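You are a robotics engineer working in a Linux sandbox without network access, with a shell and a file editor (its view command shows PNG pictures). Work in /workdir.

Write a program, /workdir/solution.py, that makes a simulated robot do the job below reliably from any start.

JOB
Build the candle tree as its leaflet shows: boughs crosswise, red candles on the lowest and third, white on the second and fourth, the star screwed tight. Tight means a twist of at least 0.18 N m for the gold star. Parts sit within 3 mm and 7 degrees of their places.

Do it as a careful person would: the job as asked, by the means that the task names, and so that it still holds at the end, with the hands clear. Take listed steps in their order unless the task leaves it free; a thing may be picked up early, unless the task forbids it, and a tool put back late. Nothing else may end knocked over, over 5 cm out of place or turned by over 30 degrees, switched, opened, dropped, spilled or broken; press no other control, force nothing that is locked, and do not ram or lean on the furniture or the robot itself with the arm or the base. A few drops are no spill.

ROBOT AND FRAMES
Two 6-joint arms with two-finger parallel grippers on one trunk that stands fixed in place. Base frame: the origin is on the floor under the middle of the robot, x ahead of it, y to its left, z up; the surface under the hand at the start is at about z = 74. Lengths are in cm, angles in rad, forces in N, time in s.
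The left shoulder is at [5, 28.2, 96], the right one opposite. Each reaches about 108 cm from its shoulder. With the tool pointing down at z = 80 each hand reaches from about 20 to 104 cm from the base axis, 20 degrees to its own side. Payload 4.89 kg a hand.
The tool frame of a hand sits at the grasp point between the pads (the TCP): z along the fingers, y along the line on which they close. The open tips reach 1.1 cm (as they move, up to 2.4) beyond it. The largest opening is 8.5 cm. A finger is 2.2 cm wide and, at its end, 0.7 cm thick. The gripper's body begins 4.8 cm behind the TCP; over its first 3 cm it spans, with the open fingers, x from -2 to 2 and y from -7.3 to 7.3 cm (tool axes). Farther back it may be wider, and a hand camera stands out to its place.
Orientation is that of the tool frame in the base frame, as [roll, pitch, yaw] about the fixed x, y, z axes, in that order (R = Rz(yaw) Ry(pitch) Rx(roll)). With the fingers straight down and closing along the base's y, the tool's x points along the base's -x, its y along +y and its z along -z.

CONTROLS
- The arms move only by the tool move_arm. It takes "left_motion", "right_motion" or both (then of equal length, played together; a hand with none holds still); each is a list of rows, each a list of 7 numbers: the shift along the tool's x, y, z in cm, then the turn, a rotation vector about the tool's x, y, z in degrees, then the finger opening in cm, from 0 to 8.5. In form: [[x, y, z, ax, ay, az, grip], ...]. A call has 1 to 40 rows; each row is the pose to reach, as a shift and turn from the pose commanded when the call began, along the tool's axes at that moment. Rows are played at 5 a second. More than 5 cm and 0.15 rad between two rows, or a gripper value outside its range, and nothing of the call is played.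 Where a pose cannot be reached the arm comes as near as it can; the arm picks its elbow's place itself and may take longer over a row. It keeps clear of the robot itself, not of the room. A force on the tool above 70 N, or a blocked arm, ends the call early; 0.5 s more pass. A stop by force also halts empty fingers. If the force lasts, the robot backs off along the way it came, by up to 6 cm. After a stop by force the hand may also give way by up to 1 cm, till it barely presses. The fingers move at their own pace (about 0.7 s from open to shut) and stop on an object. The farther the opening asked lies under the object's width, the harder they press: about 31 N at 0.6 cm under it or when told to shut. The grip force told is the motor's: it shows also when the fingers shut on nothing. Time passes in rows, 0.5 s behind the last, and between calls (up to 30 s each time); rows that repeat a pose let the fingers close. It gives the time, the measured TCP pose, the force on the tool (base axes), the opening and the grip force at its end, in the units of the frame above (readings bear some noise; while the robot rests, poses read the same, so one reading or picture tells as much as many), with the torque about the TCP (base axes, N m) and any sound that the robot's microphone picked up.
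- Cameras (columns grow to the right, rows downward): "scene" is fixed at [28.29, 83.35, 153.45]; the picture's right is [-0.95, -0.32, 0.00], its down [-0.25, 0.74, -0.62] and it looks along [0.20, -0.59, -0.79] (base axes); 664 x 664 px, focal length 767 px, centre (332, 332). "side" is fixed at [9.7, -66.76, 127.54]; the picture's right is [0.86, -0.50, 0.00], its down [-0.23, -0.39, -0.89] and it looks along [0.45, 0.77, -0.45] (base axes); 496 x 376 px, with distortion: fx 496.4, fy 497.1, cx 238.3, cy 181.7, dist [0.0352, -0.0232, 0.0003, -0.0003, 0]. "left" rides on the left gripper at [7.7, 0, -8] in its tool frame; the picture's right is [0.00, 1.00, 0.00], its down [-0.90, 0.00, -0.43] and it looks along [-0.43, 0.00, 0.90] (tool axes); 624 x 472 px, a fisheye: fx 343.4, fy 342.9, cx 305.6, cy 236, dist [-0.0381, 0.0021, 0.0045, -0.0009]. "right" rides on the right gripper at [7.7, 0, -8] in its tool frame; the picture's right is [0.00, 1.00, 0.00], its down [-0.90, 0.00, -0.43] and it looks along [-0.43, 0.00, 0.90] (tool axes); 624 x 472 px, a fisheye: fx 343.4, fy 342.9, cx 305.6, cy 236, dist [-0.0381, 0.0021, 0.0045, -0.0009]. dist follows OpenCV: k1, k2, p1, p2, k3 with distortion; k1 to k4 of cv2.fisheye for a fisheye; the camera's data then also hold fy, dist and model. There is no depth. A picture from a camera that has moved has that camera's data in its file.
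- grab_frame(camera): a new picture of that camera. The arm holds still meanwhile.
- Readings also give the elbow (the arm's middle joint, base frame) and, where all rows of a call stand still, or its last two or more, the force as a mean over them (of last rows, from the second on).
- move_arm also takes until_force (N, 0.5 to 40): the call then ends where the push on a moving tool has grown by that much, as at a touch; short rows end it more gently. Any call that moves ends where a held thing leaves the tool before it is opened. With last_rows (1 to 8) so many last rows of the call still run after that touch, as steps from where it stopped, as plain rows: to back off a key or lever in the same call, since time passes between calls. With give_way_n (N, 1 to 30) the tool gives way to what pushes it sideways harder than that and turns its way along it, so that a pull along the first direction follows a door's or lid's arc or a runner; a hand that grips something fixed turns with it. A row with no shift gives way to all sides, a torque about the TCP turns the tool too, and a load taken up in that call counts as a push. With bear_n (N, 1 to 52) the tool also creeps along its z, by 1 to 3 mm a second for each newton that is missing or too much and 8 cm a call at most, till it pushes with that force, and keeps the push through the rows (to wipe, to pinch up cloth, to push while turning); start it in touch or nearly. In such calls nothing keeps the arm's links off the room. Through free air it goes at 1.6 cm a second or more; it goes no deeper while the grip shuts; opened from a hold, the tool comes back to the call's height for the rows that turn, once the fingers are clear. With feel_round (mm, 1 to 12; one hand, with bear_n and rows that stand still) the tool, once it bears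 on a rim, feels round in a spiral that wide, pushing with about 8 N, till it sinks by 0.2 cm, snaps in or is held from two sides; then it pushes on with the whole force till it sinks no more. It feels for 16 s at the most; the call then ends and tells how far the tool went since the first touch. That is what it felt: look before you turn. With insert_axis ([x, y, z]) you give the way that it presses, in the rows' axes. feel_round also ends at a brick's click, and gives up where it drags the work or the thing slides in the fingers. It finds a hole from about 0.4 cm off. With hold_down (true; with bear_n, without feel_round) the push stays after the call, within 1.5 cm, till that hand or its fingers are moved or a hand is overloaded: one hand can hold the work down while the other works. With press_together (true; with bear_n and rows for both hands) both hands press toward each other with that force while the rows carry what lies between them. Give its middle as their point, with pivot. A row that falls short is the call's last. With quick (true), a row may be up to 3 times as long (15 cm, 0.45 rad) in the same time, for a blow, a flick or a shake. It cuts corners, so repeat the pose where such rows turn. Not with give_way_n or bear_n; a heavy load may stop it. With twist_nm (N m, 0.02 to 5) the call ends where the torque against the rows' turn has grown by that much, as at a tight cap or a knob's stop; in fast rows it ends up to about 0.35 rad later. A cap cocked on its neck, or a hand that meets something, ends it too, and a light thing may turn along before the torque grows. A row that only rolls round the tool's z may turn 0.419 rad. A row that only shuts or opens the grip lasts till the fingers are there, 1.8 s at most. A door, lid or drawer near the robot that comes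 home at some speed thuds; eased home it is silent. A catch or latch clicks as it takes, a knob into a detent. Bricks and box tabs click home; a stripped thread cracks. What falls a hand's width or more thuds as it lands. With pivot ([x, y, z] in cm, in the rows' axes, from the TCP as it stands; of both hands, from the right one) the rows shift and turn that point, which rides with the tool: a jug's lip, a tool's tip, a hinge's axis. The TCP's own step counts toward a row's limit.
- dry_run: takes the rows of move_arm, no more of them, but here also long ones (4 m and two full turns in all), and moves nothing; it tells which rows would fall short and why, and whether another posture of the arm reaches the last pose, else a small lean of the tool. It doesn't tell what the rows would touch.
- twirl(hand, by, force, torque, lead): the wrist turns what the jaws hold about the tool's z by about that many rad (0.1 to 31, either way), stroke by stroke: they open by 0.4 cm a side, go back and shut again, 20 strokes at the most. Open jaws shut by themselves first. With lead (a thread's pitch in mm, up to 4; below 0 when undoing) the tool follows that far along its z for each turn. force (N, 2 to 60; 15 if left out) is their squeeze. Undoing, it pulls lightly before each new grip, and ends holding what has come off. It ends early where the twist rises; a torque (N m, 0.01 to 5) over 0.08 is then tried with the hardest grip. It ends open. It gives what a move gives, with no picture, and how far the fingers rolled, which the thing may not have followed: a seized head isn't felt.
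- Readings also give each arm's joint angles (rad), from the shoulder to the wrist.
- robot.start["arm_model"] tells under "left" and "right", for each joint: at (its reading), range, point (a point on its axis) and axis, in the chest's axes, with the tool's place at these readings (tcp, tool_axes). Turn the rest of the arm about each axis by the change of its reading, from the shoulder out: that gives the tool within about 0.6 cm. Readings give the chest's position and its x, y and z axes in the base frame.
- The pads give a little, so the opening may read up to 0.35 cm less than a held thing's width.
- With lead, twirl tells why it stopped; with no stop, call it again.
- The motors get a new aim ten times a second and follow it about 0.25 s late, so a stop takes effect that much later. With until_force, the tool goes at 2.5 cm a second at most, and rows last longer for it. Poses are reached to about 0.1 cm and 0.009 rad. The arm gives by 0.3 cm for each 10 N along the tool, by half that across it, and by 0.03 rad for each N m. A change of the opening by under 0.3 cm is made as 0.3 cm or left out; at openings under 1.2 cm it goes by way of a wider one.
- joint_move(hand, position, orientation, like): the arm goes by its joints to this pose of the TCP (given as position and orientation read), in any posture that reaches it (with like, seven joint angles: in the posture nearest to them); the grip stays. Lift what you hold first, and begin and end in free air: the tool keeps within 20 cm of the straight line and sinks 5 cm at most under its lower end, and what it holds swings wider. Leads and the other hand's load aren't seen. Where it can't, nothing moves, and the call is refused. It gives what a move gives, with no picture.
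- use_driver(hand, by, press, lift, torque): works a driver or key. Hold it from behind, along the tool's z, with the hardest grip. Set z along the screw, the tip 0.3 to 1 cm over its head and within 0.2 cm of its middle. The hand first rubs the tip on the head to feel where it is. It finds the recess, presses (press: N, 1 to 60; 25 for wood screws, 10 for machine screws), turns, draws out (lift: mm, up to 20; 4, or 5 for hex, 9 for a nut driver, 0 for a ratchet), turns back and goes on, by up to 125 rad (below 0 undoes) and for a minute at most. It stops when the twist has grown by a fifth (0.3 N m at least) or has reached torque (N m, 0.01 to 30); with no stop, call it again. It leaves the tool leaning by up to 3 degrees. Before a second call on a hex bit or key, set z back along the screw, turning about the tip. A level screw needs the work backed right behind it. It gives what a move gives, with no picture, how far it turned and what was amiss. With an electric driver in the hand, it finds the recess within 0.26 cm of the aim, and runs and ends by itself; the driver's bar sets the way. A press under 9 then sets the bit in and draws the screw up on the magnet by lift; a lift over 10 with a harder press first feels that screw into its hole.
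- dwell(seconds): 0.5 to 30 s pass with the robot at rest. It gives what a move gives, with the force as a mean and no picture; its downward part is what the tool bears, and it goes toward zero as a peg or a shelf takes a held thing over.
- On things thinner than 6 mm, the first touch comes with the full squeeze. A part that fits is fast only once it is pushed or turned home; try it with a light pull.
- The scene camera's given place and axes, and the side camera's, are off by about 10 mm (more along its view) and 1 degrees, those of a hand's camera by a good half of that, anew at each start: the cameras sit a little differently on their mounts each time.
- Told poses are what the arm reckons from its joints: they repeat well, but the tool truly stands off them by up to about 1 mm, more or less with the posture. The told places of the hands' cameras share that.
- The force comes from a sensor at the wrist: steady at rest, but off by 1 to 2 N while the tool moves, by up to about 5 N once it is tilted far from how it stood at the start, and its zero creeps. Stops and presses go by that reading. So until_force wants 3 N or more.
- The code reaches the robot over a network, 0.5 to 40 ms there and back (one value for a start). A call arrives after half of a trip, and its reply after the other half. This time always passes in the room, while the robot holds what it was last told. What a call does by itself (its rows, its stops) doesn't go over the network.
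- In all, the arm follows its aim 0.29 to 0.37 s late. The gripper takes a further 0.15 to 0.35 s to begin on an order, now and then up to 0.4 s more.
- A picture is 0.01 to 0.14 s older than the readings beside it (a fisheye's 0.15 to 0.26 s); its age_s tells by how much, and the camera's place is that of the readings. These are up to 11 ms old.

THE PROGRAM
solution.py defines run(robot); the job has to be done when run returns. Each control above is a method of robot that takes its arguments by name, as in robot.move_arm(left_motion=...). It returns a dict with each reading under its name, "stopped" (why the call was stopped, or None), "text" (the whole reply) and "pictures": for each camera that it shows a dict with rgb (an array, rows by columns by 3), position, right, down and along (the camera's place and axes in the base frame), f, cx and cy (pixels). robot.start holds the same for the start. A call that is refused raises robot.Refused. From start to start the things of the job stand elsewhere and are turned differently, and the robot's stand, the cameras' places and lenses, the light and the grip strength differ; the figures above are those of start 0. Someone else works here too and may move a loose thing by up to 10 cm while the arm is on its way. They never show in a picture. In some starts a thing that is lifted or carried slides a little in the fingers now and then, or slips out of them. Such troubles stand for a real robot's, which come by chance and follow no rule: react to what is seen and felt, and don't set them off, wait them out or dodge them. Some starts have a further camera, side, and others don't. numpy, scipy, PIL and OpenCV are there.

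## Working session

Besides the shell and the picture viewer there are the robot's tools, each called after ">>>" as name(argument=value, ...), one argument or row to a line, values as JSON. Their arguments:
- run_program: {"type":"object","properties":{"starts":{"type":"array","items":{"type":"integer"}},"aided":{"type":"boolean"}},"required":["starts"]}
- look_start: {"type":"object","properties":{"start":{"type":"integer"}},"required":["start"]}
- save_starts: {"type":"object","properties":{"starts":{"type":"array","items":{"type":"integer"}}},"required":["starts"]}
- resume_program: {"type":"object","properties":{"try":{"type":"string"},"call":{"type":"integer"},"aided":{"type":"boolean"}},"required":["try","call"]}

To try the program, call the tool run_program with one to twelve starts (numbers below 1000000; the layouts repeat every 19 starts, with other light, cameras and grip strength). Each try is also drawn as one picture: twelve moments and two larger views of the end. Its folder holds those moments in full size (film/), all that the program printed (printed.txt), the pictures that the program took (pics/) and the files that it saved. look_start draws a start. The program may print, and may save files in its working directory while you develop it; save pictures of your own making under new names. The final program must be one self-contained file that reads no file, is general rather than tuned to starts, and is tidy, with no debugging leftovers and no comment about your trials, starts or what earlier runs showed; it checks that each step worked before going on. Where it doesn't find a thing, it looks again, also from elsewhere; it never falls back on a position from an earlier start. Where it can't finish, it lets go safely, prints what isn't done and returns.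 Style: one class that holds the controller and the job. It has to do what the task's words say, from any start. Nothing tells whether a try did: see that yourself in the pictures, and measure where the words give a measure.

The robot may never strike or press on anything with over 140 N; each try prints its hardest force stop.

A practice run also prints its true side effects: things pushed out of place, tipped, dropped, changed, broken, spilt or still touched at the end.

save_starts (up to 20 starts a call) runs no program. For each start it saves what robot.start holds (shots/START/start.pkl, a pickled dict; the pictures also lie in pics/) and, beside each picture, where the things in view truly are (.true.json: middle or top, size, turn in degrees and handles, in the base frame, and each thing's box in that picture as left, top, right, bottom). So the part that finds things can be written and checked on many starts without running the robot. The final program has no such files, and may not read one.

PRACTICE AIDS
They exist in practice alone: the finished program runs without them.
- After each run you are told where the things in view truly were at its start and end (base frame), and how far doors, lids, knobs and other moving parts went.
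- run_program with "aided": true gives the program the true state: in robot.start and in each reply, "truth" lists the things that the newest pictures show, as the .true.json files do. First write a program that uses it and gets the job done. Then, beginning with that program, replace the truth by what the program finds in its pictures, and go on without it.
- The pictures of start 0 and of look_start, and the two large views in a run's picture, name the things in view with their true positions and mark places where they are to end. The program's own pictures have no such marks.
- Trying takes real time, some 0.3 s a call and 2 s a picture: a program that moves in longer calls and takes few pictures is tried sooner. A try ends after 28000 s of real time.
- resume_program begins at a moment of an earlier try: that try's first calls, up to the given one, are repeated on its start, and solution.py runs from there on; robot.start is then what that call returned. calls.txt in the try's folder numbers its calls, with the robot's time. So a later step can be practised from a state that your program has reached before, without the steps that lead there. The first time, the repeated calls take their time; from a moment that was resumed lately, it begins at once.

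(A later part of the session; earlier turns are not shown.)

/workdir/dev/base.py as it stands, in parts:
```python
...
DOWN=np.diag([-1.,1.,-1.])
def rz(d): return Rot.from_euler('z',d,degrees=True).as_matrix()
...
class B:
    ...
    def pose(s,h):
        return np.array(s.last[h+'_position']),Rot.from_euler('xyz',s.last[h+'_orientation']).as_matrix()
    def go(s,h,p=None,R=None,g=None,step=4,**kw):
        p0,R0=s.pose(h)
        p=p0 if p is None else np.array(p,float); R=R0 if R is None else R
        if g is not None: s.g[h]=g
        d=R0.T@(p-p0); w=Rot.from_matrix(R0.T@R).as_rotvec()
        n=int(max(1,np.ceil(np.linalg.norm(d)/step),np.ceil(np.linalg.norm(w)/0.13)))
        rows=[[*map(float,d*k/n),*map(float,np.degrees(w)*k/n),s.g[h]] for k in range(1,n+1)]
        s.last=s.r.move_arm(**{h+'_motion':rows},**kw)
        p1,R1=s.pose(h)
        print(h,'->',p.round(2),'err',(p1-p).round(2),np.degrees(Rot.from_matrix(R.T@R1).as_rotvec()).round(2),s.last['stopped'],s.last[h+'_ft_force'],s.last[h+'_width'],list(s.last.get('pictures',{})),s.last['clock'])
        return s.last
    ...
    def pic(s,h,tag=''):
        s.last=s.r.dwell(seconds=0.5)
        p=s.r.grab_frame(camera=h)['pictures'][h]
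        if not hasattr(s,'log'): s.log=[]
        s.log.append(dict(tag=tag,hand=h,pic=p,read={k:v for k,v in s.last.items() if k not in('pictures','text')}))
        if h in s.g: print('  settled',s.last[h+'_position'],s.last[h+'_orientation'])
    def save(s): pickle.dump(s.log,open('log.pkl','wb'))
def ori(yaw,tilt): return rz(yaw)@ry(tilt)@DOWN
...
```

```bash
cd /workdir; cut -c1-330 runs/006*/printed.txt | grep -v -E "settled|^(left|right|chest)[_ ][a-z]" | sed 's/  */ /g; s/\[\] //' | head -36
```

```text
left -> [ 50.28 9.1 103.2 ] err [ 0.01 -0.03 0.02] [0.21 0.23 0.33] None [0.0, -0.1, 0.2] 1.0 56.2
left -> [ 50.28 9.1 103. ] err [ 0.01 -0.02 -0.01] [ 0.21 0.23 -0.18] None [0.7, 0.1, 0.2] 1.0 57.1
left -> [ 50.28 9.1 102.6 ] err [-0.02 0.07 -0.05] [-0.32 0.12 -0.24] None [0.4, -0.1, 0.3] 1.0 58.0
left -> [ 50.28 9.1 102.3 ] err [ 0.02 -0.02 0.06] [-0.2 -0.4 0.33] None [0.5, 0.0, 0.3] 1.0 58.9
left -> [ 50.28 9.1 102. ] err [ 0.01 -0.02 -0.04] [ 0.21 0.17 -0.18] None [0.2, 0.2, 0.3] 1.0 59.8
left -> [ 50.28 9.1 101.7 ] err [-0.02 -0.02 0.02] [ 0.21 0.17 -0.18] None [0.5, -0.1, 0.3] 1.0 60.7
left -> [ 50.28 9.1 101.4 ] err [-0.01 0.03 0.09] [-0.21 0.06 0.28] stopped in row 1 (left hand): the force on the tool changed by as much as was asked; the commanded pose now lies on the row's line, as far along as the tool got [-0.4, 1.0, 0.3] 1.0 61.8
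touch [50.27, 9.13, 101.49] -60 [-0.4, 1.0, 0.3] [-0.01, -0.07, 0.05] 1.0 61.8 ["stopped in row 1 (left hand): the force on the tool changed by as much as was asked; the commanded pose now lies on the row's line, as far along as the tool got"] [([50.3, 9.1, 85.5], 103.0, 0)]
turn0 [50.24, 9.13, 101.46] -150 [-0.8, 0.7, 4.9] [0.02, 0.06, 0.04] 1.0 64.8 [([50.3, 9.1, 85.5], 103.0, 0)]
turn0 [50.25, 9.15, 101.44] 120 [-1.1, 3.3, 3.3] [-0.07, 0.09, 0.04] 1.0 66.7 [([50.3, 9.1, 85.6], 103.0, 0)]
pull [50.28, 9.08, 101.46] 120 [-0.2, 2.0, 0.5] [0.01, 0.08, -0.02] 1.0 68.0 [([50.3, 9.1, 85.6], 103.0, 0)]
regrip [50.3, 9.1, 101.4] -60 [0.5, 0.0, 0.2] [0.01, 0.06, 0.02] 1.0 76.6 [([50.3, 9.1, 85.5], 103.0, 0)]
turn1 [50.2, 9.12, 101.37] -150 [-0.9, 0.7, 2.6] [0.01, -0.2, 0.03] 1.0 78.5 [([50.3, 9.1, 85.5], 103.0, 0)]
turn1 [50.23, 9.16, 101.35] 120 [-0.7, 3.3, 3.6] [-0.04, 0.07, 0.04] 1.0 80.4 [([50.3, 9.1, 85.6], 103.0, 0)]
regrip [50.29, 9.11, 101.2] -60 [1.1, 0.3, 0.3] [0.02, 0.02, -0.01] 1.0 87.2 [([50.3, 9.1, 85.5], 103.0, 0)]
turn2 [50.22, 9.13, 101.17] -150 [0.1, 1.0, 2.9] [-0.05, 0.08, 0.03] 1.0 89.2 [([50.3, 9.1, 85.5], 103.0, 0)]
turn2 [50.26, 9.18, 101.17] 120 [-0.8, 3.8, 5.3] [-0.05, 0.1, 0.03] 1.0 91.0 [([50.3, 9.1, 85.6], 103.0, 0)]
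regrip [50.3, 9.08, 101.02] -60 [1.4, 0.9, 0.2] [-0.03, -0.01, 0.02] 1.0 97.9 [([50.3, 9.1, 85.5], 103.0, 0)]
turn3 [50.22, 9.1, 101.0] -150 [0.0, 0.5, 3.1] [0.0, 0.04, 0.03] 1.0 99.9 [([50.3, 9.1, 85.5], 103.0, 0)]
turn3 [50.27, 9.16, 100.96] 120 [-0.7, 3.0, 3.5] [-0.02, 0.05, 0.03] 1.0 101.9 [([50.3, 9.1, 85.6], 103.0, 0)]
regrip [50.28, 9.16, 100.82] -60 [1.6, 0.8, 0.5] [-0.04, 0.04, -0.01] 1.0 108.0 [([50.3, 9.1, 85.5], 103.0, 0)]
turn4 [50.28, 9.16, 100.79] -151 [-0.4, 0.7, 5.3] [0.0, 0.05, 0.05] 1.0 110.0 [([50.3, 9.1, 85.5], 103.0, 0)]
turn4 [50.26, 9.16, 100.75] 120 [0.3, 0.3, 2.8] [-0.01, 0.05, 0.03] 1.0 111.9 [([50.3, 9.1, 85.5], 103.0, 0)]
regrip [50.28, 9.14, 100.62] -60 [0.3, 0.3, 0.5] [-0.02, 0.0, 0.01] 1.0 118.5 [([50.3, 9.1, 85.5], 103.0, 0)]
turn5 [50.27, 9.14, 100.6] -150 [-0.4, 0.0, 2.9] [0.02, -0.25, 0.04] 1.0 120.4 [([50.3, 9.1, 85.5], 103.0, 0)]
turn5 [50.27, 9.14, 100.57] 120 [0.4, 0.3, 3.1] [0.0, 0.05, 0.04] 1.0 122.5 [([50.3, 9.1, 85.5], 103.0, 0)]
regrip [50.27, 9.14, 100.43] -60 [1.0, 0.5, 0.4] [-0.04, 0.05, -0.01] 1.0 127.9 [([50.3, 9.1, 85.5], 103.0, 0)]
turn6 [50.28, 9.13, 100.41] -150 [-0.2, 0.5, 5.2] [-0.01, 0.07, 0.05] 1.0 129.8 [([50.3, 9.1, 85.5], 103.0, 0)]
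turn6 [50.27, 9.13, 100.38] 120 [0.5, 0.2, 3.0] [-0.01, 0.1, 0.04] 1.0 131.8 [([50.3, 9.1, 85.5], 103.0, 0)]
regrip [50.28, 9.14, 100.25] -60 [0.8, 0.4, 0.1] [-0.02, 0.02, 0.01] 1.0 138.6 [([50.3, 9.1, 85.5], 103.0, 0)]
turn7 [50.27, 9.14, 100.23] -150 [-0.1, 0.4, 2.7] [-0.02, 0.03, 0.04] 1.0 140.5 [([50.3, 9.1, 85.5], 103.0, 0)]
turn7 [50.27, 9.16, 100.18] 122 [0.8, 0.2, 1.0] [-0.01, 0.06, -0.24] 1.0 142.6 ['stopped in row 6 (left hand): the torque grew by the amount asked; the commanded pose is now the measured one'] [([50.3, 9.1, 85.5], 103.0, 0)]
end [50.27, 9.16, 100.18] 122 [0.6, -0.1, 0.3] [0.0, 0.05, -0.23] 1.0 143.6 [([50.3, 9.1, 85.5], 103.0, 0)]
```

```bash
cd /workdir; cat dev/base.py | sed "s/^        print(h,'->'/        0 and print(h,'->'/; s/if h in s.g: print/if 0: print/" > solution.py; cat >> solution.py <<'E'
def run(robot):
    b=B(robot); Z=np.array([0,0,1.]); out=[]
    T=lambda: b.last['truth']
    park={'left':[40,62,112],'right':[40,-48,112]}
    for h in park: b.go(h,b.pose(h)[0]*[1,1,0]+112*Z); b.go(h,park[h])
    known=[np.array(t['centre']) for t in T()]
    for i in (1,4,2,3,5,8,6,9,12,10,13,7):
        t=T()[i]; n=t['name']; h='left' if t['centre'][1]>T()[0]['centre'][1] else 'right'
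        def plan():
            t=T()[i]; c=np.array(t['centre'])
            if 'bough' in n: y=(t['yaw']+90)%180-90; R=ori(y,-25); p=c-rz(y)@[3.3,0,0]; p[2]=76.8; g=4.5
            elif 'bead' in n: R=ori(0,-36); p=c-R@[0,0,1.85]; p[2]=76.8; g=5
            else: R=ori(t['yaw']-90,0); p=c*1; p[2]=80; g=3
            if 'bead' in n and c[0]>58: R=ori(0,0); p=c*1; p[2]=76.8
            return p,R,g
        p,R,g=plan(); b.go(h,[p[0],p[1],104],R,g); p,R,g=plan(); b.go(h,[p[0],p[1],104],R,g); b.go(h,p+8*Z,R); p,R,g=plan(); b.go(h,p+8*Z,R); b.go(h,p+3*Z,R); b.go(h,p,R); b.go(h,g=0)
        def rel():
            q,Q=b.pose(h); t=T()[i]; return np.array(t['centre'])-q,t['tilt']
        r0,_=rel(); line=f"{n} {h} t={b.last['clock']} w={b.last[h+'_width']} F={b.last[h+'_finger_force']}"
        for k,d in enumerate(([0,0,2],[0,0,8],[0,0,26],[-5,12,26],[0,0,26],[0,0,3])):
            b.go(h,p+d,R); r,tl=rel()
            if np.linalg.norm(r-r0)>0.17 or tl>1 or b.last['stopped']:
                line+=f"\n    step{k} d={(r-r0).round(2)} tilt={tl} c={T()[i]['centre']} w={b.last[h+'_width']} {b.last['text'].split('chest axes')[-1].split(chr(10))[1:]}"; r0=r
                b.pic(h,'slip')
            if b.last[h+'_width']<0.5: line+=f"\n    lost {T()[i]}"; break
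        else: b.go(h,p,R)
        b.go(h,g=g); b.go(h,b.pose(h)[0]*[1,1,0]+106*Z); b.go(h,park[h],DOWN)
        for j,t in enumerate(T()):
            if np.linalg.norm(known[j]-t['centre'])>0.5: line+=f"\n    moved {t['name']} {known[j]} {t['centre']} {t['tilt']}"; known[j]=np.array(t['centre'])
        out.append(line)
        open('out.txt','w').write('\n'.join(out)+'\n')
E
```

```text
(no output)
```

>>> run_program(
  starts=[1,2,3,5,6,7,8,12,13,14],
  aided=true,
)

```text
start 1: the program ran to its end; ended at 321 s after 208 calls; force stops 0; side effects: none; picture: runs/007_start1/film.png
truly, at the start (base frame, cm): red tree stand middle [45.4, 18.3, 85.5], turned 96.0 degrees; longest green bough middle [47.0, 49.3, 74.6], turned 5.0 degrees; red candle middle [58.2, 0.8, 77.3], turned 90.0 degrees; red candle middle [62.7, -3.7, 77.3], turned 90.0 degrees; wooden bead middle [52.0, -13.5, 75.2], turned 12.0 degrees; long green bough middle [44.2, 62.2, 74.6], turned 168.0 degrees; white candle middle [58.2, -8.2, 77.3], turned 90.0 degrees; white candle middle [62.7, -12.7, 77.3], turned 90.0 degrees; wooden bead middle [43.7, -0.4, 75.2], turned -51.0 degrees; middle green bough middle [61.2, 27.5, 74.6], turned -68.0 degrees; red candle middle [58.2, -12.7, 77.3], turned 90.0 degrees; red candle middle [62.7, 0.8, 77.3], turned 90.0 degrees; wooden bead middle [43.1, 5.6, 75.2], turned -6.0 degrees; short green bough middle [50.1, 55.3, 74.6], turned 0.0 degrees; white candle middle [58.2, -3.7, 77.3], turned 90.0 degrees; white candle middle [62.7, -8.2, 77.3], turned 90.0 degrees
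truly, at the end (base frame, cm): red tree stand middle [45.4, 18.3, 85.5], turned 96.0 degrees; longest green bough middle [47.0, 49.3, 74.6], turned 5.0 degrees; red candle middle [58.2, 0.8, 77.3], turned 90.0 degrees; red candle middle [62.8, -3.7, 77.3], turned 89.0 degrees; wooden bead middle [52.1, -13.5, 75.2], turned 13.0 degrees; long green bough middle [44.2, 62.2, 74.6], turned 168.0 degrees; white candle middle [58.2, -8.2, 77.3], turned 90.0 degrees; white candle middle [62.7, -12.7, 77.3], turned 91.0 degrees; wooden bead middle [43.8, -0.4, 75.2], turned -50.0 degrees; middle green bough middle [61.2, 27.5, 74.6], turned -68.0 degrees; red candle middle [58.3, -12.8, 77.3], turned 90.0 degrees; red candle middle [62.7, 0.8, 77.3], turned 90.0 degrees; wooden bead middle [43.1, 5.6, 75.2], turned -8.0 degrees; short green bough middle [50.0, 55.3, 74.6], turned 0.0 degrees; white candle middle [58.2, -3.7, 77.3], turned 90.0 degrees; white candle middle [62.7, -8.2, 77.3], turned 90.0 degrees

start 2: the program ran to its end; ended at 284 s after 200 calls; force stops 1, the hardest at 71 N; side effects: none; picture: runs/007_start2/film.png
truly, at the start (base frame, cm): red tree stand middle [46.0, 18.0, 85.5], turned -168.0 degrees; longest green bough middle [45.4, 46.7, 74.6], turned 9.0 degrees; red candle middle [58.4, -5.8, 77.3], turned 82.0 degrees; red candle middle [62.2, -10.9, 77.3], turned 82.0 degrees; wooden bead middle [56.9, 1.2, 75.2], turned 28.0 degrees; long green bough middle [48.0, 54.8, 74.6], turned -2.0 degrees; white candle middle [57.1, -14.7, 77.3], turned 82.0 degrees; white candle middle [61.0, -19.8, 77.3], turned 82.0 degrees; wooden bead middle [45.8, 5.5, 75.2], turned 53.0 degrees; middle green bough middle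 [50.6, 39.0, 74.6], turned -3.0 degrees; red candle middle [56.5, -19.2, 77.3], turned 82.0 degrees; red candle middle [62.9, -6.4, 77.3], turned 82.0 degrees; wooden bead middle [51.0, -28.8, 75.2], turned -136.0 degrees; short green bough middle [46.2, 31.8, 74.6], turned 175.0 degrees; white candle middle [57.8, -10.2, 77.3], turned 82.0 degrees; white candle middle [61.6, -15.3, 77.3], turned 82.0 degrees
truly, at the end (base frame, cm): red tree stand middle [46.0, 18.0, 85.5], turned -168.0 degrees; longest green bough middle [45.4, 46.7, 74.6], turned 9.0 degrees; red candle middle [58.5, -5.9, 77.3], turned 82.0 degrees; red candle middle [62.2, -10.9, 77.3], turned 82.0 degrees; wooden bead middle [57.0, 1.1, 75.2], turned 28.0 degrees; long green bough middle [48.0, 54.8, 74.6], turned -2.0 degrees; white candle middle [57.2, -14.8, 77.3], turned 82.0 degrees; white candle middle [61.0, -19.8, 77.3], turned 82.0 degrees; wooden bead middle [45.8, 5.4, 75.2], turned 52.0 degrees; middle green bough middle [50.7, 38.9, 74.6], turned -3.0 degrees; red candle middle [56.5, -19.2, 77.3], turned 81.0 degrees; red candle middle [62.9, -6.5, 77.3], turned 82.0 degrees; wooden bead middle [44.7, -22.9, 75.2], turned -138.0 degrees; short green bough middle [46.3, 31.8, 74.6], turned 175.0 degrees; white candle middle [57.8, -10.3, 77.3], turned 82.0 degrees; white candle middle [61.6, -15.4, 77.3], turned 82.0 degrees

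start 3: the program ran to its end; ended at 287 s after 200 calls; force stops 0; side effects: none; picture: runs/007_start3/film.png
truly, at the start (base frame, cm): red tree stand middle [51.3, 13.0, 85.5], turned 138.0 degrees; longest green bough middle [54.8, 39.1, 74.6], turned 1.0 degrees; red candle middle [58.6, -10.2, 77.3], turned 90.0 degrees; red candle middle [63.1, -14.7, 77.3], turned 90.0 degrees; wooden bead middle [34.5, 24.4, 75.2], turned 115.0 degrees; long green bough middle [47.9, 50.9, 74.6], turned -1.0 degrees; white candle middle [58.6, -19.2, 77.3], turned 90.0 degrees; white candle middle [63.1, -23.7, 77.3], turned 90.0 degrees; wooden bead middle [50.2, -24.1, 75.2], turned -123.0 degrees; middle green bough middle [49.2, 26.1, 74.6], turned -1.0 degrees; red candle middle [58.6, -23.7, 77.3], turned 90.0 degrees; red candle middle [63.1, -10.2, 77.3], turned 90.0 degrees; wooden bead middle [44.9, -26.7, 75.2], turned 2.0 degrees; short green bough middle [52.2, 45.1, 74.6], turned 0.0 degrees; white candle middle [58.6, -14.7, 77.3], turned 90.0 degrees; white candle middle [63.1, -19.2, 77.3], turned 90.0 degrees
truly, at the end (base frame, cm): red tree stand middle [51.3, 13.0, 85.5], turned 138.0 degrees; longest green bough middle [54.6, 39.5, 74.6], turned 2.0 degrees; red candle middle [58.6, -10.2, 77.3], turned 90.0 degrees; red candle middle [63.1, -14.7, 77.3], turned 90.0 degrees; wooden bead middle [34.5, 24.4, 75.2], turned 115.0 degrees; long green bough middle [47.8, 51.0, 74.6], turned -1.0 degrees; white candle middle [58.7, -19.3, 77.3], turned 90.0 degrees; white candle middle [63.2, -23.8, 77.3], turned 90.0 degrees; wooden bead middle [50.2, -24.1, 75.2], turned -123.0 degrees; middle green bough middle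 [49.1, 26.1, 74.6], turned -1.0 degrees; red candle middle [58.7, -23.7, 77.3], turned 90.0 degrees; red candle middle [63.1, -10.2, 77.3], turned 90.0 degrees; wooden bead middle [44.9, -26.7, 75.2], turned 7.0 degrees; short green bough middle [52.2, 45.1, 74.6], turned -1.0 degrees; white candle middle [58.7, -14.7, 77.3], turned 90.0 degrees; white candle middle [63.2, -19.2, 77.3], turned 90.0 degrees

start 5: the program ran to its end; ended at 271 s after 186 calls; force stops 0; side effects: none; picture: runs/007_start5/film.png
truly, at the start (base frame, cm): red tree stand middle [45.3, 25.1, 85.5], turned 123.0 degrees; longest green bough middle [38.8, 49.8, 74.6], turned 1.0 degrees; red candle middle [48.9, 2.3, 77.3], turned 92.0 degrees; red candle middle [53.6, -2.1, 77.3], turned 92.0 degrees; wooden bead middle [32.8, 12.2, 75.2], turned -166.0 degrees; long green bough middle [44.6, 61.7, 74.6], turned -5.0 degrees; white candle middle [49.2, -6.7, 77.3], turned 92.0 degrees; white candle middle [53.9, -11.0, 77.3], turned 92.0 degrees; wooden bead middle [30.3, -18.5, 75.2], turned 61.0 degrees; middle green bough middle [39.9, 43.7, 74.6], turned 9.0 degrees; red candle middle [49.4, -11.2, 77.3], turned 92.0 degrees; red candle middle [53.4, 2.4, 77.3], turned 92.0 degrees; wooden bead middle [49.4, -23.4, 75.2], turned -108.0 degrees; short green bough middle [38.8, 55.1, 74.6], turned -5.0 degrees; white candle middle [49.1, -2.2, 77.3], turned 92.0 degrees; white candle middle [53.7, -6.6, 77.3], turned 92.0 degrees
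truly, at the end (base frame, cm): red tree stand middle [45.3, 25.1, 85.5], turned 123.0 degrees; longest green bough middle [38.8, 49.8, 74.6], turned 1.0 degrees; red candle middle [48.9, 2.4, 77.3], turned 92.0 degrees; red candle middle [53.5, -2.0, 77.3], turned 91.0 degrees; wooden bead middle [32.8, 12.1, 75.2], turned -166.0 degrees; long green bough middle [44.6, 61.7, 74.6], turned -5.0 degrees; white candle middle [49.3, -6.7, 77.3], turned 92.0 degrees; white candle middle [54.0, -11.0, 77.3], turned 93.0 degrees; wooden bead middle [30.3, -18.5, 75.2], turned 61.0 degrees; middle green bough middle [39.9, 43.7, 74.6], turned 9.0 degrees; red candle middle [49.4, -11.2, 77.3], turned 92.0 degrees; red candle middle [53.4, 2.5, 77.3], turned 92.0 degrees; wooden bead middle [49.4, -23.4, 75.2], turned -106.0 degrees; short green bough middle [38.8, 55.1, 74.6], turned -5.0 degrees; white candle middle [49.1, -2.2, 77.3], turned 92.0 degrees; white candle middle [53.7, -6.5, 77.3], turned 92.0 degrees

start 6: the program ran to its end; ended at 255 s after 178 calls; force stops 0; side effects: none; picture: runs/007_start6/film.png
truly, at the start (base frame, cm): red tree stand middle [42.1, 16.9, 85.5], turned 85.0 degrees; longest green bough middle [38.0, 48.8, 74.6], turned -3.0 degrees; red candle middle [47.8, 1.9, 77.3], turned 93.0 degrees; red candle middle [52.5, -2.4, 77.3], turned 93.0 degrees; wooden bead middle [32.1, 30.1, 75.2], turned 103.0 degrees; long green bough middle [35.2, 61.6, 74.6], turned 0.0 degrees; white candle middle [48.3, -7.1, 77.3], turned 93.0 degrees; white candle middle [53.0, -11.4, 77.3], turned 93.0 degrees; wooden bead middle [31.0, -3.9, 75.2], turned 135.0 degrees; middle green bough middle [46.1, 40.3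, 74.6], turned 4.0 degrees; red candle middle [48.5, -11.6, 77.3], turned 93.0 degrees; red candle middle [52.3, 2.1, 77.3], turned 93.0 degrees; wooden bead middle [37.2, -16.5, 75.2], turned -39.0 degrees; short green bough middle [41.8, 55.7, 74.6], turned -10.0 degrees; white candle middle [48.0, -2.6, 77.3], turned 93.0 degrees; white candle middle [52.7, -6.9, 77.3], turned 93.0 degrees
truly, at the end (base frame, cm): red tree stand middle [42.1, 16.9, 85.5], turned 85.0 degrees; longest green bough middle [38.0, 48.8, 74.6], turned -3.0 degrees; red candle middle [47.8, 1.9, 77.3], turned 92.0 degrees; red candle middle [52.5, -2.4, 77.3], turned 93.0 degrees; wooden bead middle [32.1, 30.1, 75.2], turned 103.0 degrees; long green bough middle [35.2, 61.6, 74.6], turned 0.0 degrees; white candle middle [48.3, -7.1, 77.3], turned 93.0 degrees; white candle middle [53.0, -11.3, 77.3], turned 93.0 degrees; wooden bead middle [31.0, -3.8, 75.2], turned 136.0 degrees; middle green bough middle [46.1, 40.3, 74.6], turned 4.0 degrees; red candle middle [48.5, -11.5, 77.3], turned 93.0 degrees; red candle middle [52.3, 2.1, 77.3], turned 93.0 degrees; wooden bead middle [37.3, -16.5, 75.2], turned -39.0 degrees; short green bough middle [41.8, 55.7, 74.6], turned -10.0 degrees; white candle middle [48.0, -2.6, 77.3], turned 93.0 degrees; white candle middle [52.8, -6.9, 77.3], turned 93.0 degrees

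start 7: the program ran to its end; ended at 275 s after 190 calls; force stops 0; side effects: none; picture: runs/007_start7/film.png
truly, at the start (base frame, cm): red tree stand middle [45.1, 16.5, 85.5], turned -88.0 degrees; longest green bough middle [46.5, 46.0, 74.6], turned 10.0 degrees; red candle middle [54.9, -4.7, 77.3], turned 88.0 degrees; red candle middle [59.3, -9.3, 77.3], turned 88.0 degrees; wooden bead middle [53.6, -25.3, 75.2], turned 105.0 degrees; long green bough middle [52.8, 53.8, 74.6], turned 5.0 degrees; white candle middle [54.7, -13.7, 77.3], turned 88.0 degrees; white candle middle [59.0, -18.3, 77.3], turned 88.0 degrees; wooden bead middle [43.0, 3.8, 75.2], turned 45.0 degrees; middle green bough middle [46.0, 38.3, 74.6], turned -3.0 degrees; red candle middle [54.5, -18.2, 77.3], turned 88.0 degrees; red candle middle [59.4, -4.8, 77.3], turned 88.0 degrees; wooden bead middle [40.7, -7.8, 75.2], turned 97.0 degrees; short green bough middle [36.4, 29.8, 74.6], turned -149.0 degrees; white candle middle [54.8, -9.2, 77.3], turned 88.0 degrees; white candle middle [59.2, -13.8, 77.3], turned 88.0 degrees
truly, at the end (base frame, cm): red tree stand middle [45.1, 16.5, 85.5], turned -88.0 degrees; longest green bough middle [46.5, 46.0, 74.6], turned 10.0 degrees; red candle middle [54.9, -4.7, 77.3], turned 89.0 degrees; red candle middle [59.3, -9.3, 77.3], turned 89.0 degrees; wooden bead middle [53.5, -25.4, 75.2], turned 104.0 degrees; long green bough middle [52.8, 53.8, 74.6], turned 5.0 degrees; white candle middle [54.7, -13.7, 77.3], turned 88.0 degrees; white candle middle [59.1, -18.3, 77.3], turned 69.0 degrees; wooden bead middle [43.0, 3.8, 75.2], turned 45.0 degrees; middle green bough middle [46.0, 38.3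, 74.6], turned -3.0 degrees; red candle middle [54.5, -18.2, 77.3], turned 89.0 degrees; red candle middle [59.4, -4.8, 77.3], turned 89.0 degrees; wooden bead middle [40.8, -7.8, 75.2], turned 97.0 degrees; short green bough middle [36.4, 29.8, 74.6], turned -149.0 degrees; white candle middle [54.8, -9.2, 77.3], turned 89.0 degrees; white candle middle [59.2, -13.8, 77.3], turned 89.0 degrees

start 8: the program ran to its end; ended at 283 s after 192 calls; force stops 0; side effects: none; picture: runs/007_start8/film.png
truly, at the start (base frame, cm): red tree stand middle [52.6, 24.0, 85.5], turned -152.0 degrees; longest green bough middle [45.6, 44.0, 74.6], turned 1.0 degrees; red candle middle [49.2, -4.1, 77.3], turned 106.0 degrees; red candle middle [54.7, -7.2, 77.3], turned 106.0 degrees; wooden bead middle [40.0, 15.8, 75.2], turned 144.0 degrees; long green bough middle [48.2, 57.3, 74.6], turned 3.0 degrees; white candle middle [51.6, -12.7, 77.3], turned 106.0 degrees; white candle middle [57.2, -15.8, 77.3], turned 106.0 degrees; wooden bead middle [56.9, 5.6, 75.2], turned -178.0 degrees; middle green bough middle [37.7, 37.0, 74.6], turned 6.0 degrees; red candle middle [52.9, -17.1, 77.3], turned 106.0 degrees; red candle middle [53.5, -2.8, 77.3], turned 106.0 degrees; wooden bead middle [32.5, -22.1, 75.2], turned 153.0 degrees; short green bough middle [45.8, 50.2, 74.6], turned -11.0 degrees; white candle middle [50.4, -8.4, 77.3], turned 106.0 degrees; white candle middle [56.0, -11.5, 77.3], turned 106.0 degrees
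truly, at the end (base frame, cm): red tree stand middle [52.6, 24.0, 85.5], turned -152.0 degrees; longest green bough middle [45.6, 44.0, 74.6], turned 1.0 degrees; red candle middle [49.2, -4.1, 77.3], turned 105.0 degrees; red candle middle [54.8, -7.3, 77.3], turned 104.0 degrees; wooden bead middle [40.1, 15.8, 75.2], turned 143.0 degrees; long green bough middle [48.3, 57.2, 74.6], turned 3.0 degrees; white candle middle [51.6, -12.8, 77.3], turned 106.0 degrees; white candle middle [57.1, -16.0, 77.3], turned 104.0 degrees; wooden bead middle [57.0, 5.5, 75.2], turned -178.0 degrees; middle green bough middle [37.7, 37.0, 74.6], turned 6.0 degrees; red candle middle [52.8, -17.2, 77.3], turned 90.0 degrees; red candle middle [53.6, -2.9, 77.3], turned 105.0 degrees; wooden bead middle [32.5, -22.1, 75.2], turned 153.0 degrees; short green bough middle [45.7, 50.2, 74.6], turned -11.0 degrees; white candle middle [50.4, -8.4, 77.3], turned 105.0 degrees; white candle middle [55.9, -11.6, 77.3], turned 105.0 degrees

start 12: the program ran to its end; ended at 308 s after 212 calls; force stops 0; side effects: none; picture: runs/007_start12/film.png
truly, at the start (base frame, cm): red tree stand middle [51.6, 13.7, 85.5], turned 58.0 degrees; longest green bough middle [57.3, 44.6, 74.6], turned 174.0 degrees; red candle middle [57.1, -12.8, 77.3], turned 93.0 degrees; red candle middle [61.8, -17.1, 77.3], turned 93.0 degrees; wooden bead middle [50.2, -12.8, 75.2], turned -9.0 degrees; long green bough middle [52.8, 51.5, 74.6], turned -4.0 degrees; white candle middle [57.6, -21.8, 77.3], turned 93.0 degrees; white candle middle [62.3, -26.1, 77.3], turned 93.0 degrees; wooden bead middle [62.2, 1.2, 75.2], turned -20.0 degrees; middle green bough middle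 [50.1, 32.9, 74.6], turned -38.0 degrees; red candle middle [57.8, -26.3, 77.3], turned 93.0 degrees; red candle middle [61.6, -12.6, 77.3], turned 93.0 degrees; wooden bead middle [49.6, 1.1, 75.2], turned 38.0 degrees; short green bough middle [64.8, 28.1, 74.6], turned -90.0 degrees; white candle middle [57.3, -17.3, 77.3], turned 93.0 degrees; white candle middle [62.1, -21.6, 77.3], turned 93.0 degrees
truly, at the end (base frame, cm): red tree stand middle [51.6, 13.7, 85.5], turned 58.0 degrees; longest green bough middle [57.3, 44.6, 74.6], turned 173.0 degrees; red candle middle [57.1, -12.8, 77.3], turned 93.0 degrees; red candle middle [61.8, -17.1, 77.3], turned 78.0 degrees; wooden bead middle [50.2, -12.7, 75.2], turned -11.0 degrees; long green bough middle [52.7, 51.5, 74.6], turned -4.0 degrees; white candle middle [57.5, -21.8, 77.3], turned 93.0 degrees; white candle middle [62.2, -26.1, 77.3], turned 93.0 degrees; wooden bead middle [62.2, 1.1, 75.2], turned -19.0 degrees; middle green bough middle [50.2, 32.8, 74.6], turned -38.0 degrees; red candle middle [57.8, -26.3, 77.3], turned 78.0 degrees; red candle middle [61.5, -12.6, 77.3], turned 93.0 degrees; wooden bead middle [49.5, 1.1, 75.2], turned 39.0 degrees; short green bough middle [64.8, 28.0, 74.6], turned -90.0 degrees; white candle middle [57.3, -17.3, 77.3], turned 93.0 degrees; white candle middle [62.0, -21.6, 77.3], turned 93.0 degrees

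start 13: the program ran to its end; ended at 297 s after 202 calls; force stops 0; side effects: none; picture: runs/007_start13/film.png
truly, at the start (base frame, cm): red tree stand middle [56.6, 2.4, 85.5], turned -180.0 degrees; longest green bough middle [52.1, 40.1, 74.6], turned -2.0 degrees; red candle middle [50.6, -13.6, 77.3], turned 88.0 degrees; red candle middle [54.9, -18.2, 77.3], turned 88.0 degrees; wooden bead middle [46.5, -7.1, 75.2], turned -73.0 degrees; long green bough middle [47.7, 52.0, 74.6], turned 2.0 degrees; white candle middle [50.3, -22.6, 77.3], turned 88.0 degrees; white candle middle [54.7, -27.2, 77.3], turned 88.0 degrees; wooden bead middle [45.3, -1.1, 75.2], turned -158.0 degrees; middle green bough middle [43.8, 28.3, 74.6], turned -27.0 degrees; red candle middle [50.2, -27.1, 77.3], turned 88.0 degrees; red candle middle [55.1, -13.7, 77.3], turned 88.0 degrees; wooden bead middle [39.3, 4.2, 75.2], turned 44.0 degrees; short green bough middle [47.3, 46.7, 74.6], turned 1.0 degrees; white candle middle [50.4, -18.1, 77.3], turned 88.0 degrees; white candle middle [54.8, -22.7, 77.3], turned 88.0 degrees
truly, at the end (base frame, cm): red tree stand middle [56.6, 2.4, 85.5], turned -180.0 degrees; longest green bough middle [52.0, 40.1, 74.6], turned -2.0 degrees; red candle middle [50.6, -13.7, 77.3], turned 89.0 degrees; red candle middle [54.9, -18.3, 77.3], turned 89.0 degrees; wooden bead middle [46.5, -7.2, 75.2], turned -74.0 degrees; long green bough middle [47.7, 52.1, 74.6], turned 2.0 degrees; white candle middle [50.3, -22.6, 77.3], turned 88.0 degrees; white candle middle [54.6, -27.3, 77.3], turned 88.0 degrees; wooden bead middle [45.4, -1.2, 75.2], turned -163.0 degrees; middle green bough middle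 [43.8, 28.3, 74.6], turned -27.0 degrees; red candle middle [50.1, -27.2, 77.3], turned 88.0 degrees; red candle middle [55.1, -13.8, 77.3], turned 88.0 degrees; wooden bead middle [39.3, 4.2, 75.2], turned 44.0 degrees; short green bough middle [47.3, 46.7, 74.6], turned 1.0 degrees; white candle middle [50.4, -18.1, 77.3], turned 88.0 degrees; white candle middle [54.8, -22.8, 77.3], turned 88.0 degrees

start 14: the program ran to its end; ended at 319 s after 210 calls; force stops 0; side effects: none; picture: runs/007_start14/film.png
truly, at the start (base frame, cm): red tree stand middle [54.7, 15.8, 85.5], turned -135.0 degrees; longest green bough middle [53.8, 48.5, 74.6], turned -170.0 degrees; red candle middle [62.1, 0.3, 77.3], turned 85.0 degrees; red candle middle [66.2, -4.6, 77.3], turned 85.0 degrees; wooden bead middle [41.4, 5.3, 75.2], turned 121.0 degrees; long green bough middle [50.8, 60.5, 74.6], turned 0.0 degrees; white candle middle [61.4, -8.7, 77.3], turned 85.0 degrees; white candle middle [65.5, -13.5, 77.3], turned 85.0 degrees; wooden bead middle [52.6, -3.0, 75.2], turned -50.0 degrees; middle green bough middle [50.8, 35.3, 74.6], turned 175.0 degrees; red candle middle [61.0, -13.2, 77.3], turned 85.0 degrees; red candle middle [66.6, -0.1, 77.3], turned 85.0 degrees; wooden bead middle [54.5, -12.1, 75.2], turned -177.0 degrees; short green bough middle [53.0, 55.4, 74.6], turned 0.0 degrees; white candle middle [61.7, -4.2, 77.3], turned 85.0 degrees; white candle middle [65.8, -9.1, 77.3], turned 85.0 degrees
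truly, at the end (base frame, cm): red tree stand middle [54.7, 15.8, 85.5], turned -135.0 degrees; longest green bough middle [53.7, 48.5, 74.6], turned -170.0 degrees; red candle middle [62.2, 0.3, 77.3], turned 85.0 degrees; red candle middle [66.3, -4.6, 77.3], turned 85.0 degrees; wooden bead middle [41.4, 5.2, 75.2], turned 120.0 degrees; long green bough middle [50.8, 60.5, 74.6], turned 0.0 degrees; white candle middle [61.4, -8.7, 77.3], turned 85.0 degrees; white candle middle [65.5, -13.5, 77.3], turned 85.0 degrees; wooden bead middle [52.6, -3.0, 75.2], turned -49.0 degrees; middle green bough middle [50.9, 35.3, 74.6], turned 175.0 degrees; red candle middle [61.0, -13.2, 77.3], turned 99.0 degrees; red candle middle [66.6, -0.1, 77.3], turned 85.0 degrees; wooden bead middle [54.6, -12.1, 75.2], turned -176.0 degrees; short green bough middle [53.0, 55.4, 74.6], turned -1.0 degrees; white candle middle [61.8, -4.2, 77.3], turned 85.0 degrees; white candle middle [65.9, -9.1, 77.3], turned 85.0 degrees
```

```bash
cd /workdir; for d in runs/00[7-9]* runs/01*; do echo "== $d $(head -1 $d/out.txt)"; grep -B1 "^    " $d/out.txt | grep -v "^--" | cut -c1-260; done
```

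```text
== runs/007_start1 longest green bough left t=16.6 w=3.0 F=38.2
== runs/007_start12 longest green bough left t=15.4 w=3.0 F=20.0
short green bough left t=265.1 w=3.0 F=20.1
    step4 d=[ 0.02  0.03 -0.22] tilt=4 c=[64.8, 28.2, 100.3] w=3.0 []
    step5 d=[ 0.03 -0.09 -0.08] tilt=4 c=[64.8, 28.1, 77.3] w=3.0 []
== runs/007_start13 longest green bough left t=17.4 w=3.0 F=29.8
middle green bough left t=189.3 w=0.0 F=25.1
    lost {'name': 'middle green bough', 'centre': [43.8, 28.3, 74.6], 'size': [18.0, 3.0, 1.2], 'yaw': -27.0, 'tilt': 0, 'foot_top_z': [74.0, 75.2]}
== runs/007_start14 longest green bough left t=16.5 w=2.99 F=34.1
middle green bough left t=200.7 w=2.99 F=33.7
    step5 d=[-0.03 -0.05 -0.26] tilt=4 c=[50.8, 35.2, 77.3] w=2.99 []
== runs/007_start2 longest green bough left t=15.3 w=0.0 F=35.4
longest green bough left t=15.3 w=0.0 F=35.4
    lost {'name': 'longest green bough', 'centre': [45.4, 46.7, 74.6], 'size': [26.0, 3.0, 1.2], 'yaw': 9.0, 'tilt': 0, 'foot_top_z': [74.0, 75.2]}
middle green bough left t=177.8 w=3.01 F=44.1
    step4 d=[0.07 0.13 0.09] tilt=1 c=[50.7, 39.0, 100.6] w=3.01 []
wooden bead right t=201.8 w=0.0 F=31.0
    step0 d=[ 0.01 -0.14 -0.11] tilt=0 c=[44.7, -22.9, 75.2] w=0.0 ['stops so far: 1, the hardest at 71 N']
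    lost {'name': 'wooden bead', 'centre': [44.7, -22.9, 75.2], 'size': [3.0, 3.0, 2.5], 'yaw': -138.0, 'tilt': 0, 'foot_top_z': [74.0, 76.5]}
    moved wooden bead [ 51.  -28.8  75.2] [44.7, -22.9, 75.2] 0
== runs/007_start3 longest green bough left t=17.6 w=3.0 F=31.8
longest green bough left t=17.6 w=3.0 F=31.8
    step2 d=[ -0.03   0.52 -25.94] tilt=0 c=[54.6, 39.5, 74.6] w=0.0 ['heard: thud', 'stopped in row 5 (left hand): the held thing left the tool; the commanded pose is now the measured one']
    lost {'name': 'longest green bough', 'centre': [54.6, 39.5, 74.6], 'size': [26.0, 3.0, 1.2], 'yaw': 2.0, 'tilt': 0, 'foot_top_z': [74.0, 75.2]}
wooden bead left t=35.5 w=0.0 F=25.9
    lost {'name': 'wooden bead', 'centre': [34.5, 24.4, 75.2], 'size': [3.0, 3.0, 2.5], 'yaw': 115.0, 'tilt': 0, 'foot_top_z': [74.0, 76.5]}
== runs/007_start5 longest green bough left t=15.4 w=0.0 F=17.8
longest green bough left t=15.4 w=0.0 F=17.8
    lost {'name': 'longest green bough', 'centre': [38.8, 49.8, 74.6], 'size': [26.0, 3.0, 1.2], 'yaw': 1.0, 'tilt': 0, 'foot_top_z': [74.0, 75.2]}
long green bough left t=112.2 w=3.0 F=22.8
    step5 d=[ 0.01  0.03 -0.09] tilt=2 c=[44.6, 61.7, 77.5] w=3.0 []
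wooden bead right t=137.1 w=0.0 F=18.8
    lost {'name': 'wooden bead', 'centre': [30.3, -18.5, 75.2], 'size': [3.0, 3.0, 2.5], 'yaw': 61.0, 'tilt': 0, 'foot_top_z': [74.0, 76.5]}
middle green bough left t=177.3 w=0.0 F=14.5
    lost {'name': 'middle green bough', 'centre': [39.9, 43.7, 74.6], 'size': [18.0, 3.0, 1.2], 'yaw': 9.0, 'tilt': 0, 'foot_top_z': [74.0, 75.2]}
short green bough left t=240.6 w=0.0 F=18.0
    lost {'name': 'short green bough', 'centre': [38.8, 55.1, 74.6], 'size': [14.0, 3.0, 1.2], 'yaw': -5.0, 'tilt': 0, 'foot_top_z': [74.0, 75.2]}
== runs/007_start6 longest green bough left t=15.1 w=0.0 F=19.4
longest green bough left t=15.1 w=0.0 F=19.4
    lost {'name': 'longest green bough', 'centre': [38.0, 48.8, 74.6], 'size': [26.0, 3.0, 1.2], 'yaw': -3.0, 'tilt': 0, 'foot_top_z': [74.0, 75.2]}
wooden bead left t=27.2 w=0.0 F=18.7
    lost {'name': 'wooden bead', 'centre': [32.1, 30.1, 75.2], 'size': [3.0, 3.0, 2.5], 'yaw': 103.0, 'tilt': 0, 'foot_top_z': [74.0, 76.5]}
long green bough left t=92.0 w=0.0 F=19.3
    lost {'name': 'long green bough', 'centre': [35.2, 61.6, 74.6], 'size': [22.0, 3.0, 1.2], 'yaw': 0.0, 'tilt': 0, 'foot_top_z': [74.0, 75.2]}
middle green bough left t=156.6 w=0.0 F=19.8
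    lost {'name': 'middle green bough', 'centre': [46.1, 40.3, 74.6], 'size': [18.0, 3.0, 1.2], 'yaw': 4.0, 'tilt': 0, 'foot_top_z': [74.0, 75.2]}
short green bough left t=222.7 w=0.0 F=19.9
    lost {'name': 'short green bough', 'centre': [41.8, 55.7, 74.6], 'size': [14.0, 3.0, 1.2], 'yaw': -10.0, 'tilt': 0, 'foot_top_z': [74.0, 75.2]}
== runs/007_start7 longest green bough left t=15.7 w=0.0 F=22.9
longest green bough left t=15.7 w=0.0 F=22.9
    lost {'name': 'longest green bough', 'centre': [46.5, 46.0, 74.6], 'size': [26.0, 3.0, 1.2], 'yaw': 10.0, 'tilt': 0, 'foot_top_z': [74.0, 75.2]}
middle green bough left t=179.6 w=0.0 F=23.8
    lost {'name': 'middle green bough', 'centre': [46.0, 38.3, 74.6], 'size': [18.0, 3.0, 1.2], 'yaw': -3.0, 'tilt': 0, 'foot_top_z': [74.0, 75.2]}
short green bough left t=244.1 w=0.0 F=23.2
    lost {'name': 'short green bough', 'centre': [36.4, 29.8, 74.6], 'size': [14.0, 3.0, 1.2], 'yaw': -149.0, 'tilt': 0, 'foot_top_z': [74.0, 75.2]}
== runs/007_start8 longest green bough left t=16.1 w=0.0 F=16.3
longest green bough left t=16.1 w=0.0 F=16.3
    lost {'name': 'longest green bough', 'centre': [45.6, 44.0, 74.6], 'size': [26.0, 3.0, 1.2], 'yaw': 1.0, 'tilt': 0, 'foot_top_z': [74.0, 75.2]}
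middle green bough left t=188.4 w=0.0 F=16.5
    lost {'name': 'middle green bough', 'centre': [37.7, 37.0, 74.6], 'size': [18.0, 3.0, 1.2], 'yaw': 6.0, 'tilt': 0, 'foot_top_z': [74.0, 75.2]}
wooden bead right t=202.8 w=0.0 F=16.6
    lost {'name': 'wooden bead', 'centre': [32.5, -22.1, 75.2], 'size': [3.0, 3.0, 2.5], 'yaw': 153.0, 'tilt': 0, 'foot_top_z': [74.0, 76.5]}
red candle right t=217.9 w=1.28 F=19.5
    step4 d=[ 0.01 -0.05 -0.2 ] tilt=0 c=[52.9, -17.2, 103.2] w=1.25 []
== runs/01* head: cannot open 'runs/01*/out.txt' for reading: No such file or directory
grep: runs/01*/out.txt: No such file or directory
```

```bash
cd /workdir
cat dev/base.py | sed "s/^        print(h,'->'/        0 and print(h,'->'/; s/if h in s.g: print/if 0: print/" > solution.py; cat >> solution.py <<'E'
def run(robot):
    b=B(robot); Z=np.array([0,0,1.]); out=[]
    park={'left':[42,62,112],'right':[42,-48,112]}
    for h in park: b.go(h,b.pose(h)[0]*[1,1,0]+112*Z,g=0); b.go(h,park[h])
    def view(h,x,y,yaw,tilt):
        R=ori(yaw,tilt); b.go(h,np.array([x,y,116])-R@[7.7,0,-8],R); b.pic(h,'cal')
    for h,s,y0 in (('left',1,18),('right',-1,10)):
        for k in range(5,-1,-1): view(h,40+8*((k+(s>0))%2),y0+s*8*k,0,5)
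        view(h,52,y0+s*2,s*80,0); view(h,66,y0+s*14,s*155,10); view(h,30,y0+s*14,0,-20); view(h,56,y0+s*30,-s*80,5)
        b.go(h,park[h],DOWN)
    b.save()
    h='left'; p0,R0=b.pose(h)
    for p,y,t in [((42,46,76.8),0,-25),((46,46,76.8),0,-36),((50,46,76.8),0,-36),((33,24,76.8),0,-36),((38,48,76.8),178,-36),((30,48,76.8),0,0),((90,-30,76.8),0,0),((50,30,80),0,0)]:
        rows=[[*map(float,R0.T@(np.array(q)-p0)),*map(float,np.degrees(Rot.from_matrix(R0.T@ori(y,t)).as_rotvec())),4] for q in ((p[0],p[1],104),p)]
        r=robot.dry_run(left_motion=rows); out.append(f"{p} {y} {t} {({k:v for k,v in r.items() if k not in('truth','text')})}")
    open('out.txt','w').write('\n'.join(out)+'\n')
E
```

```text
(no output)
```

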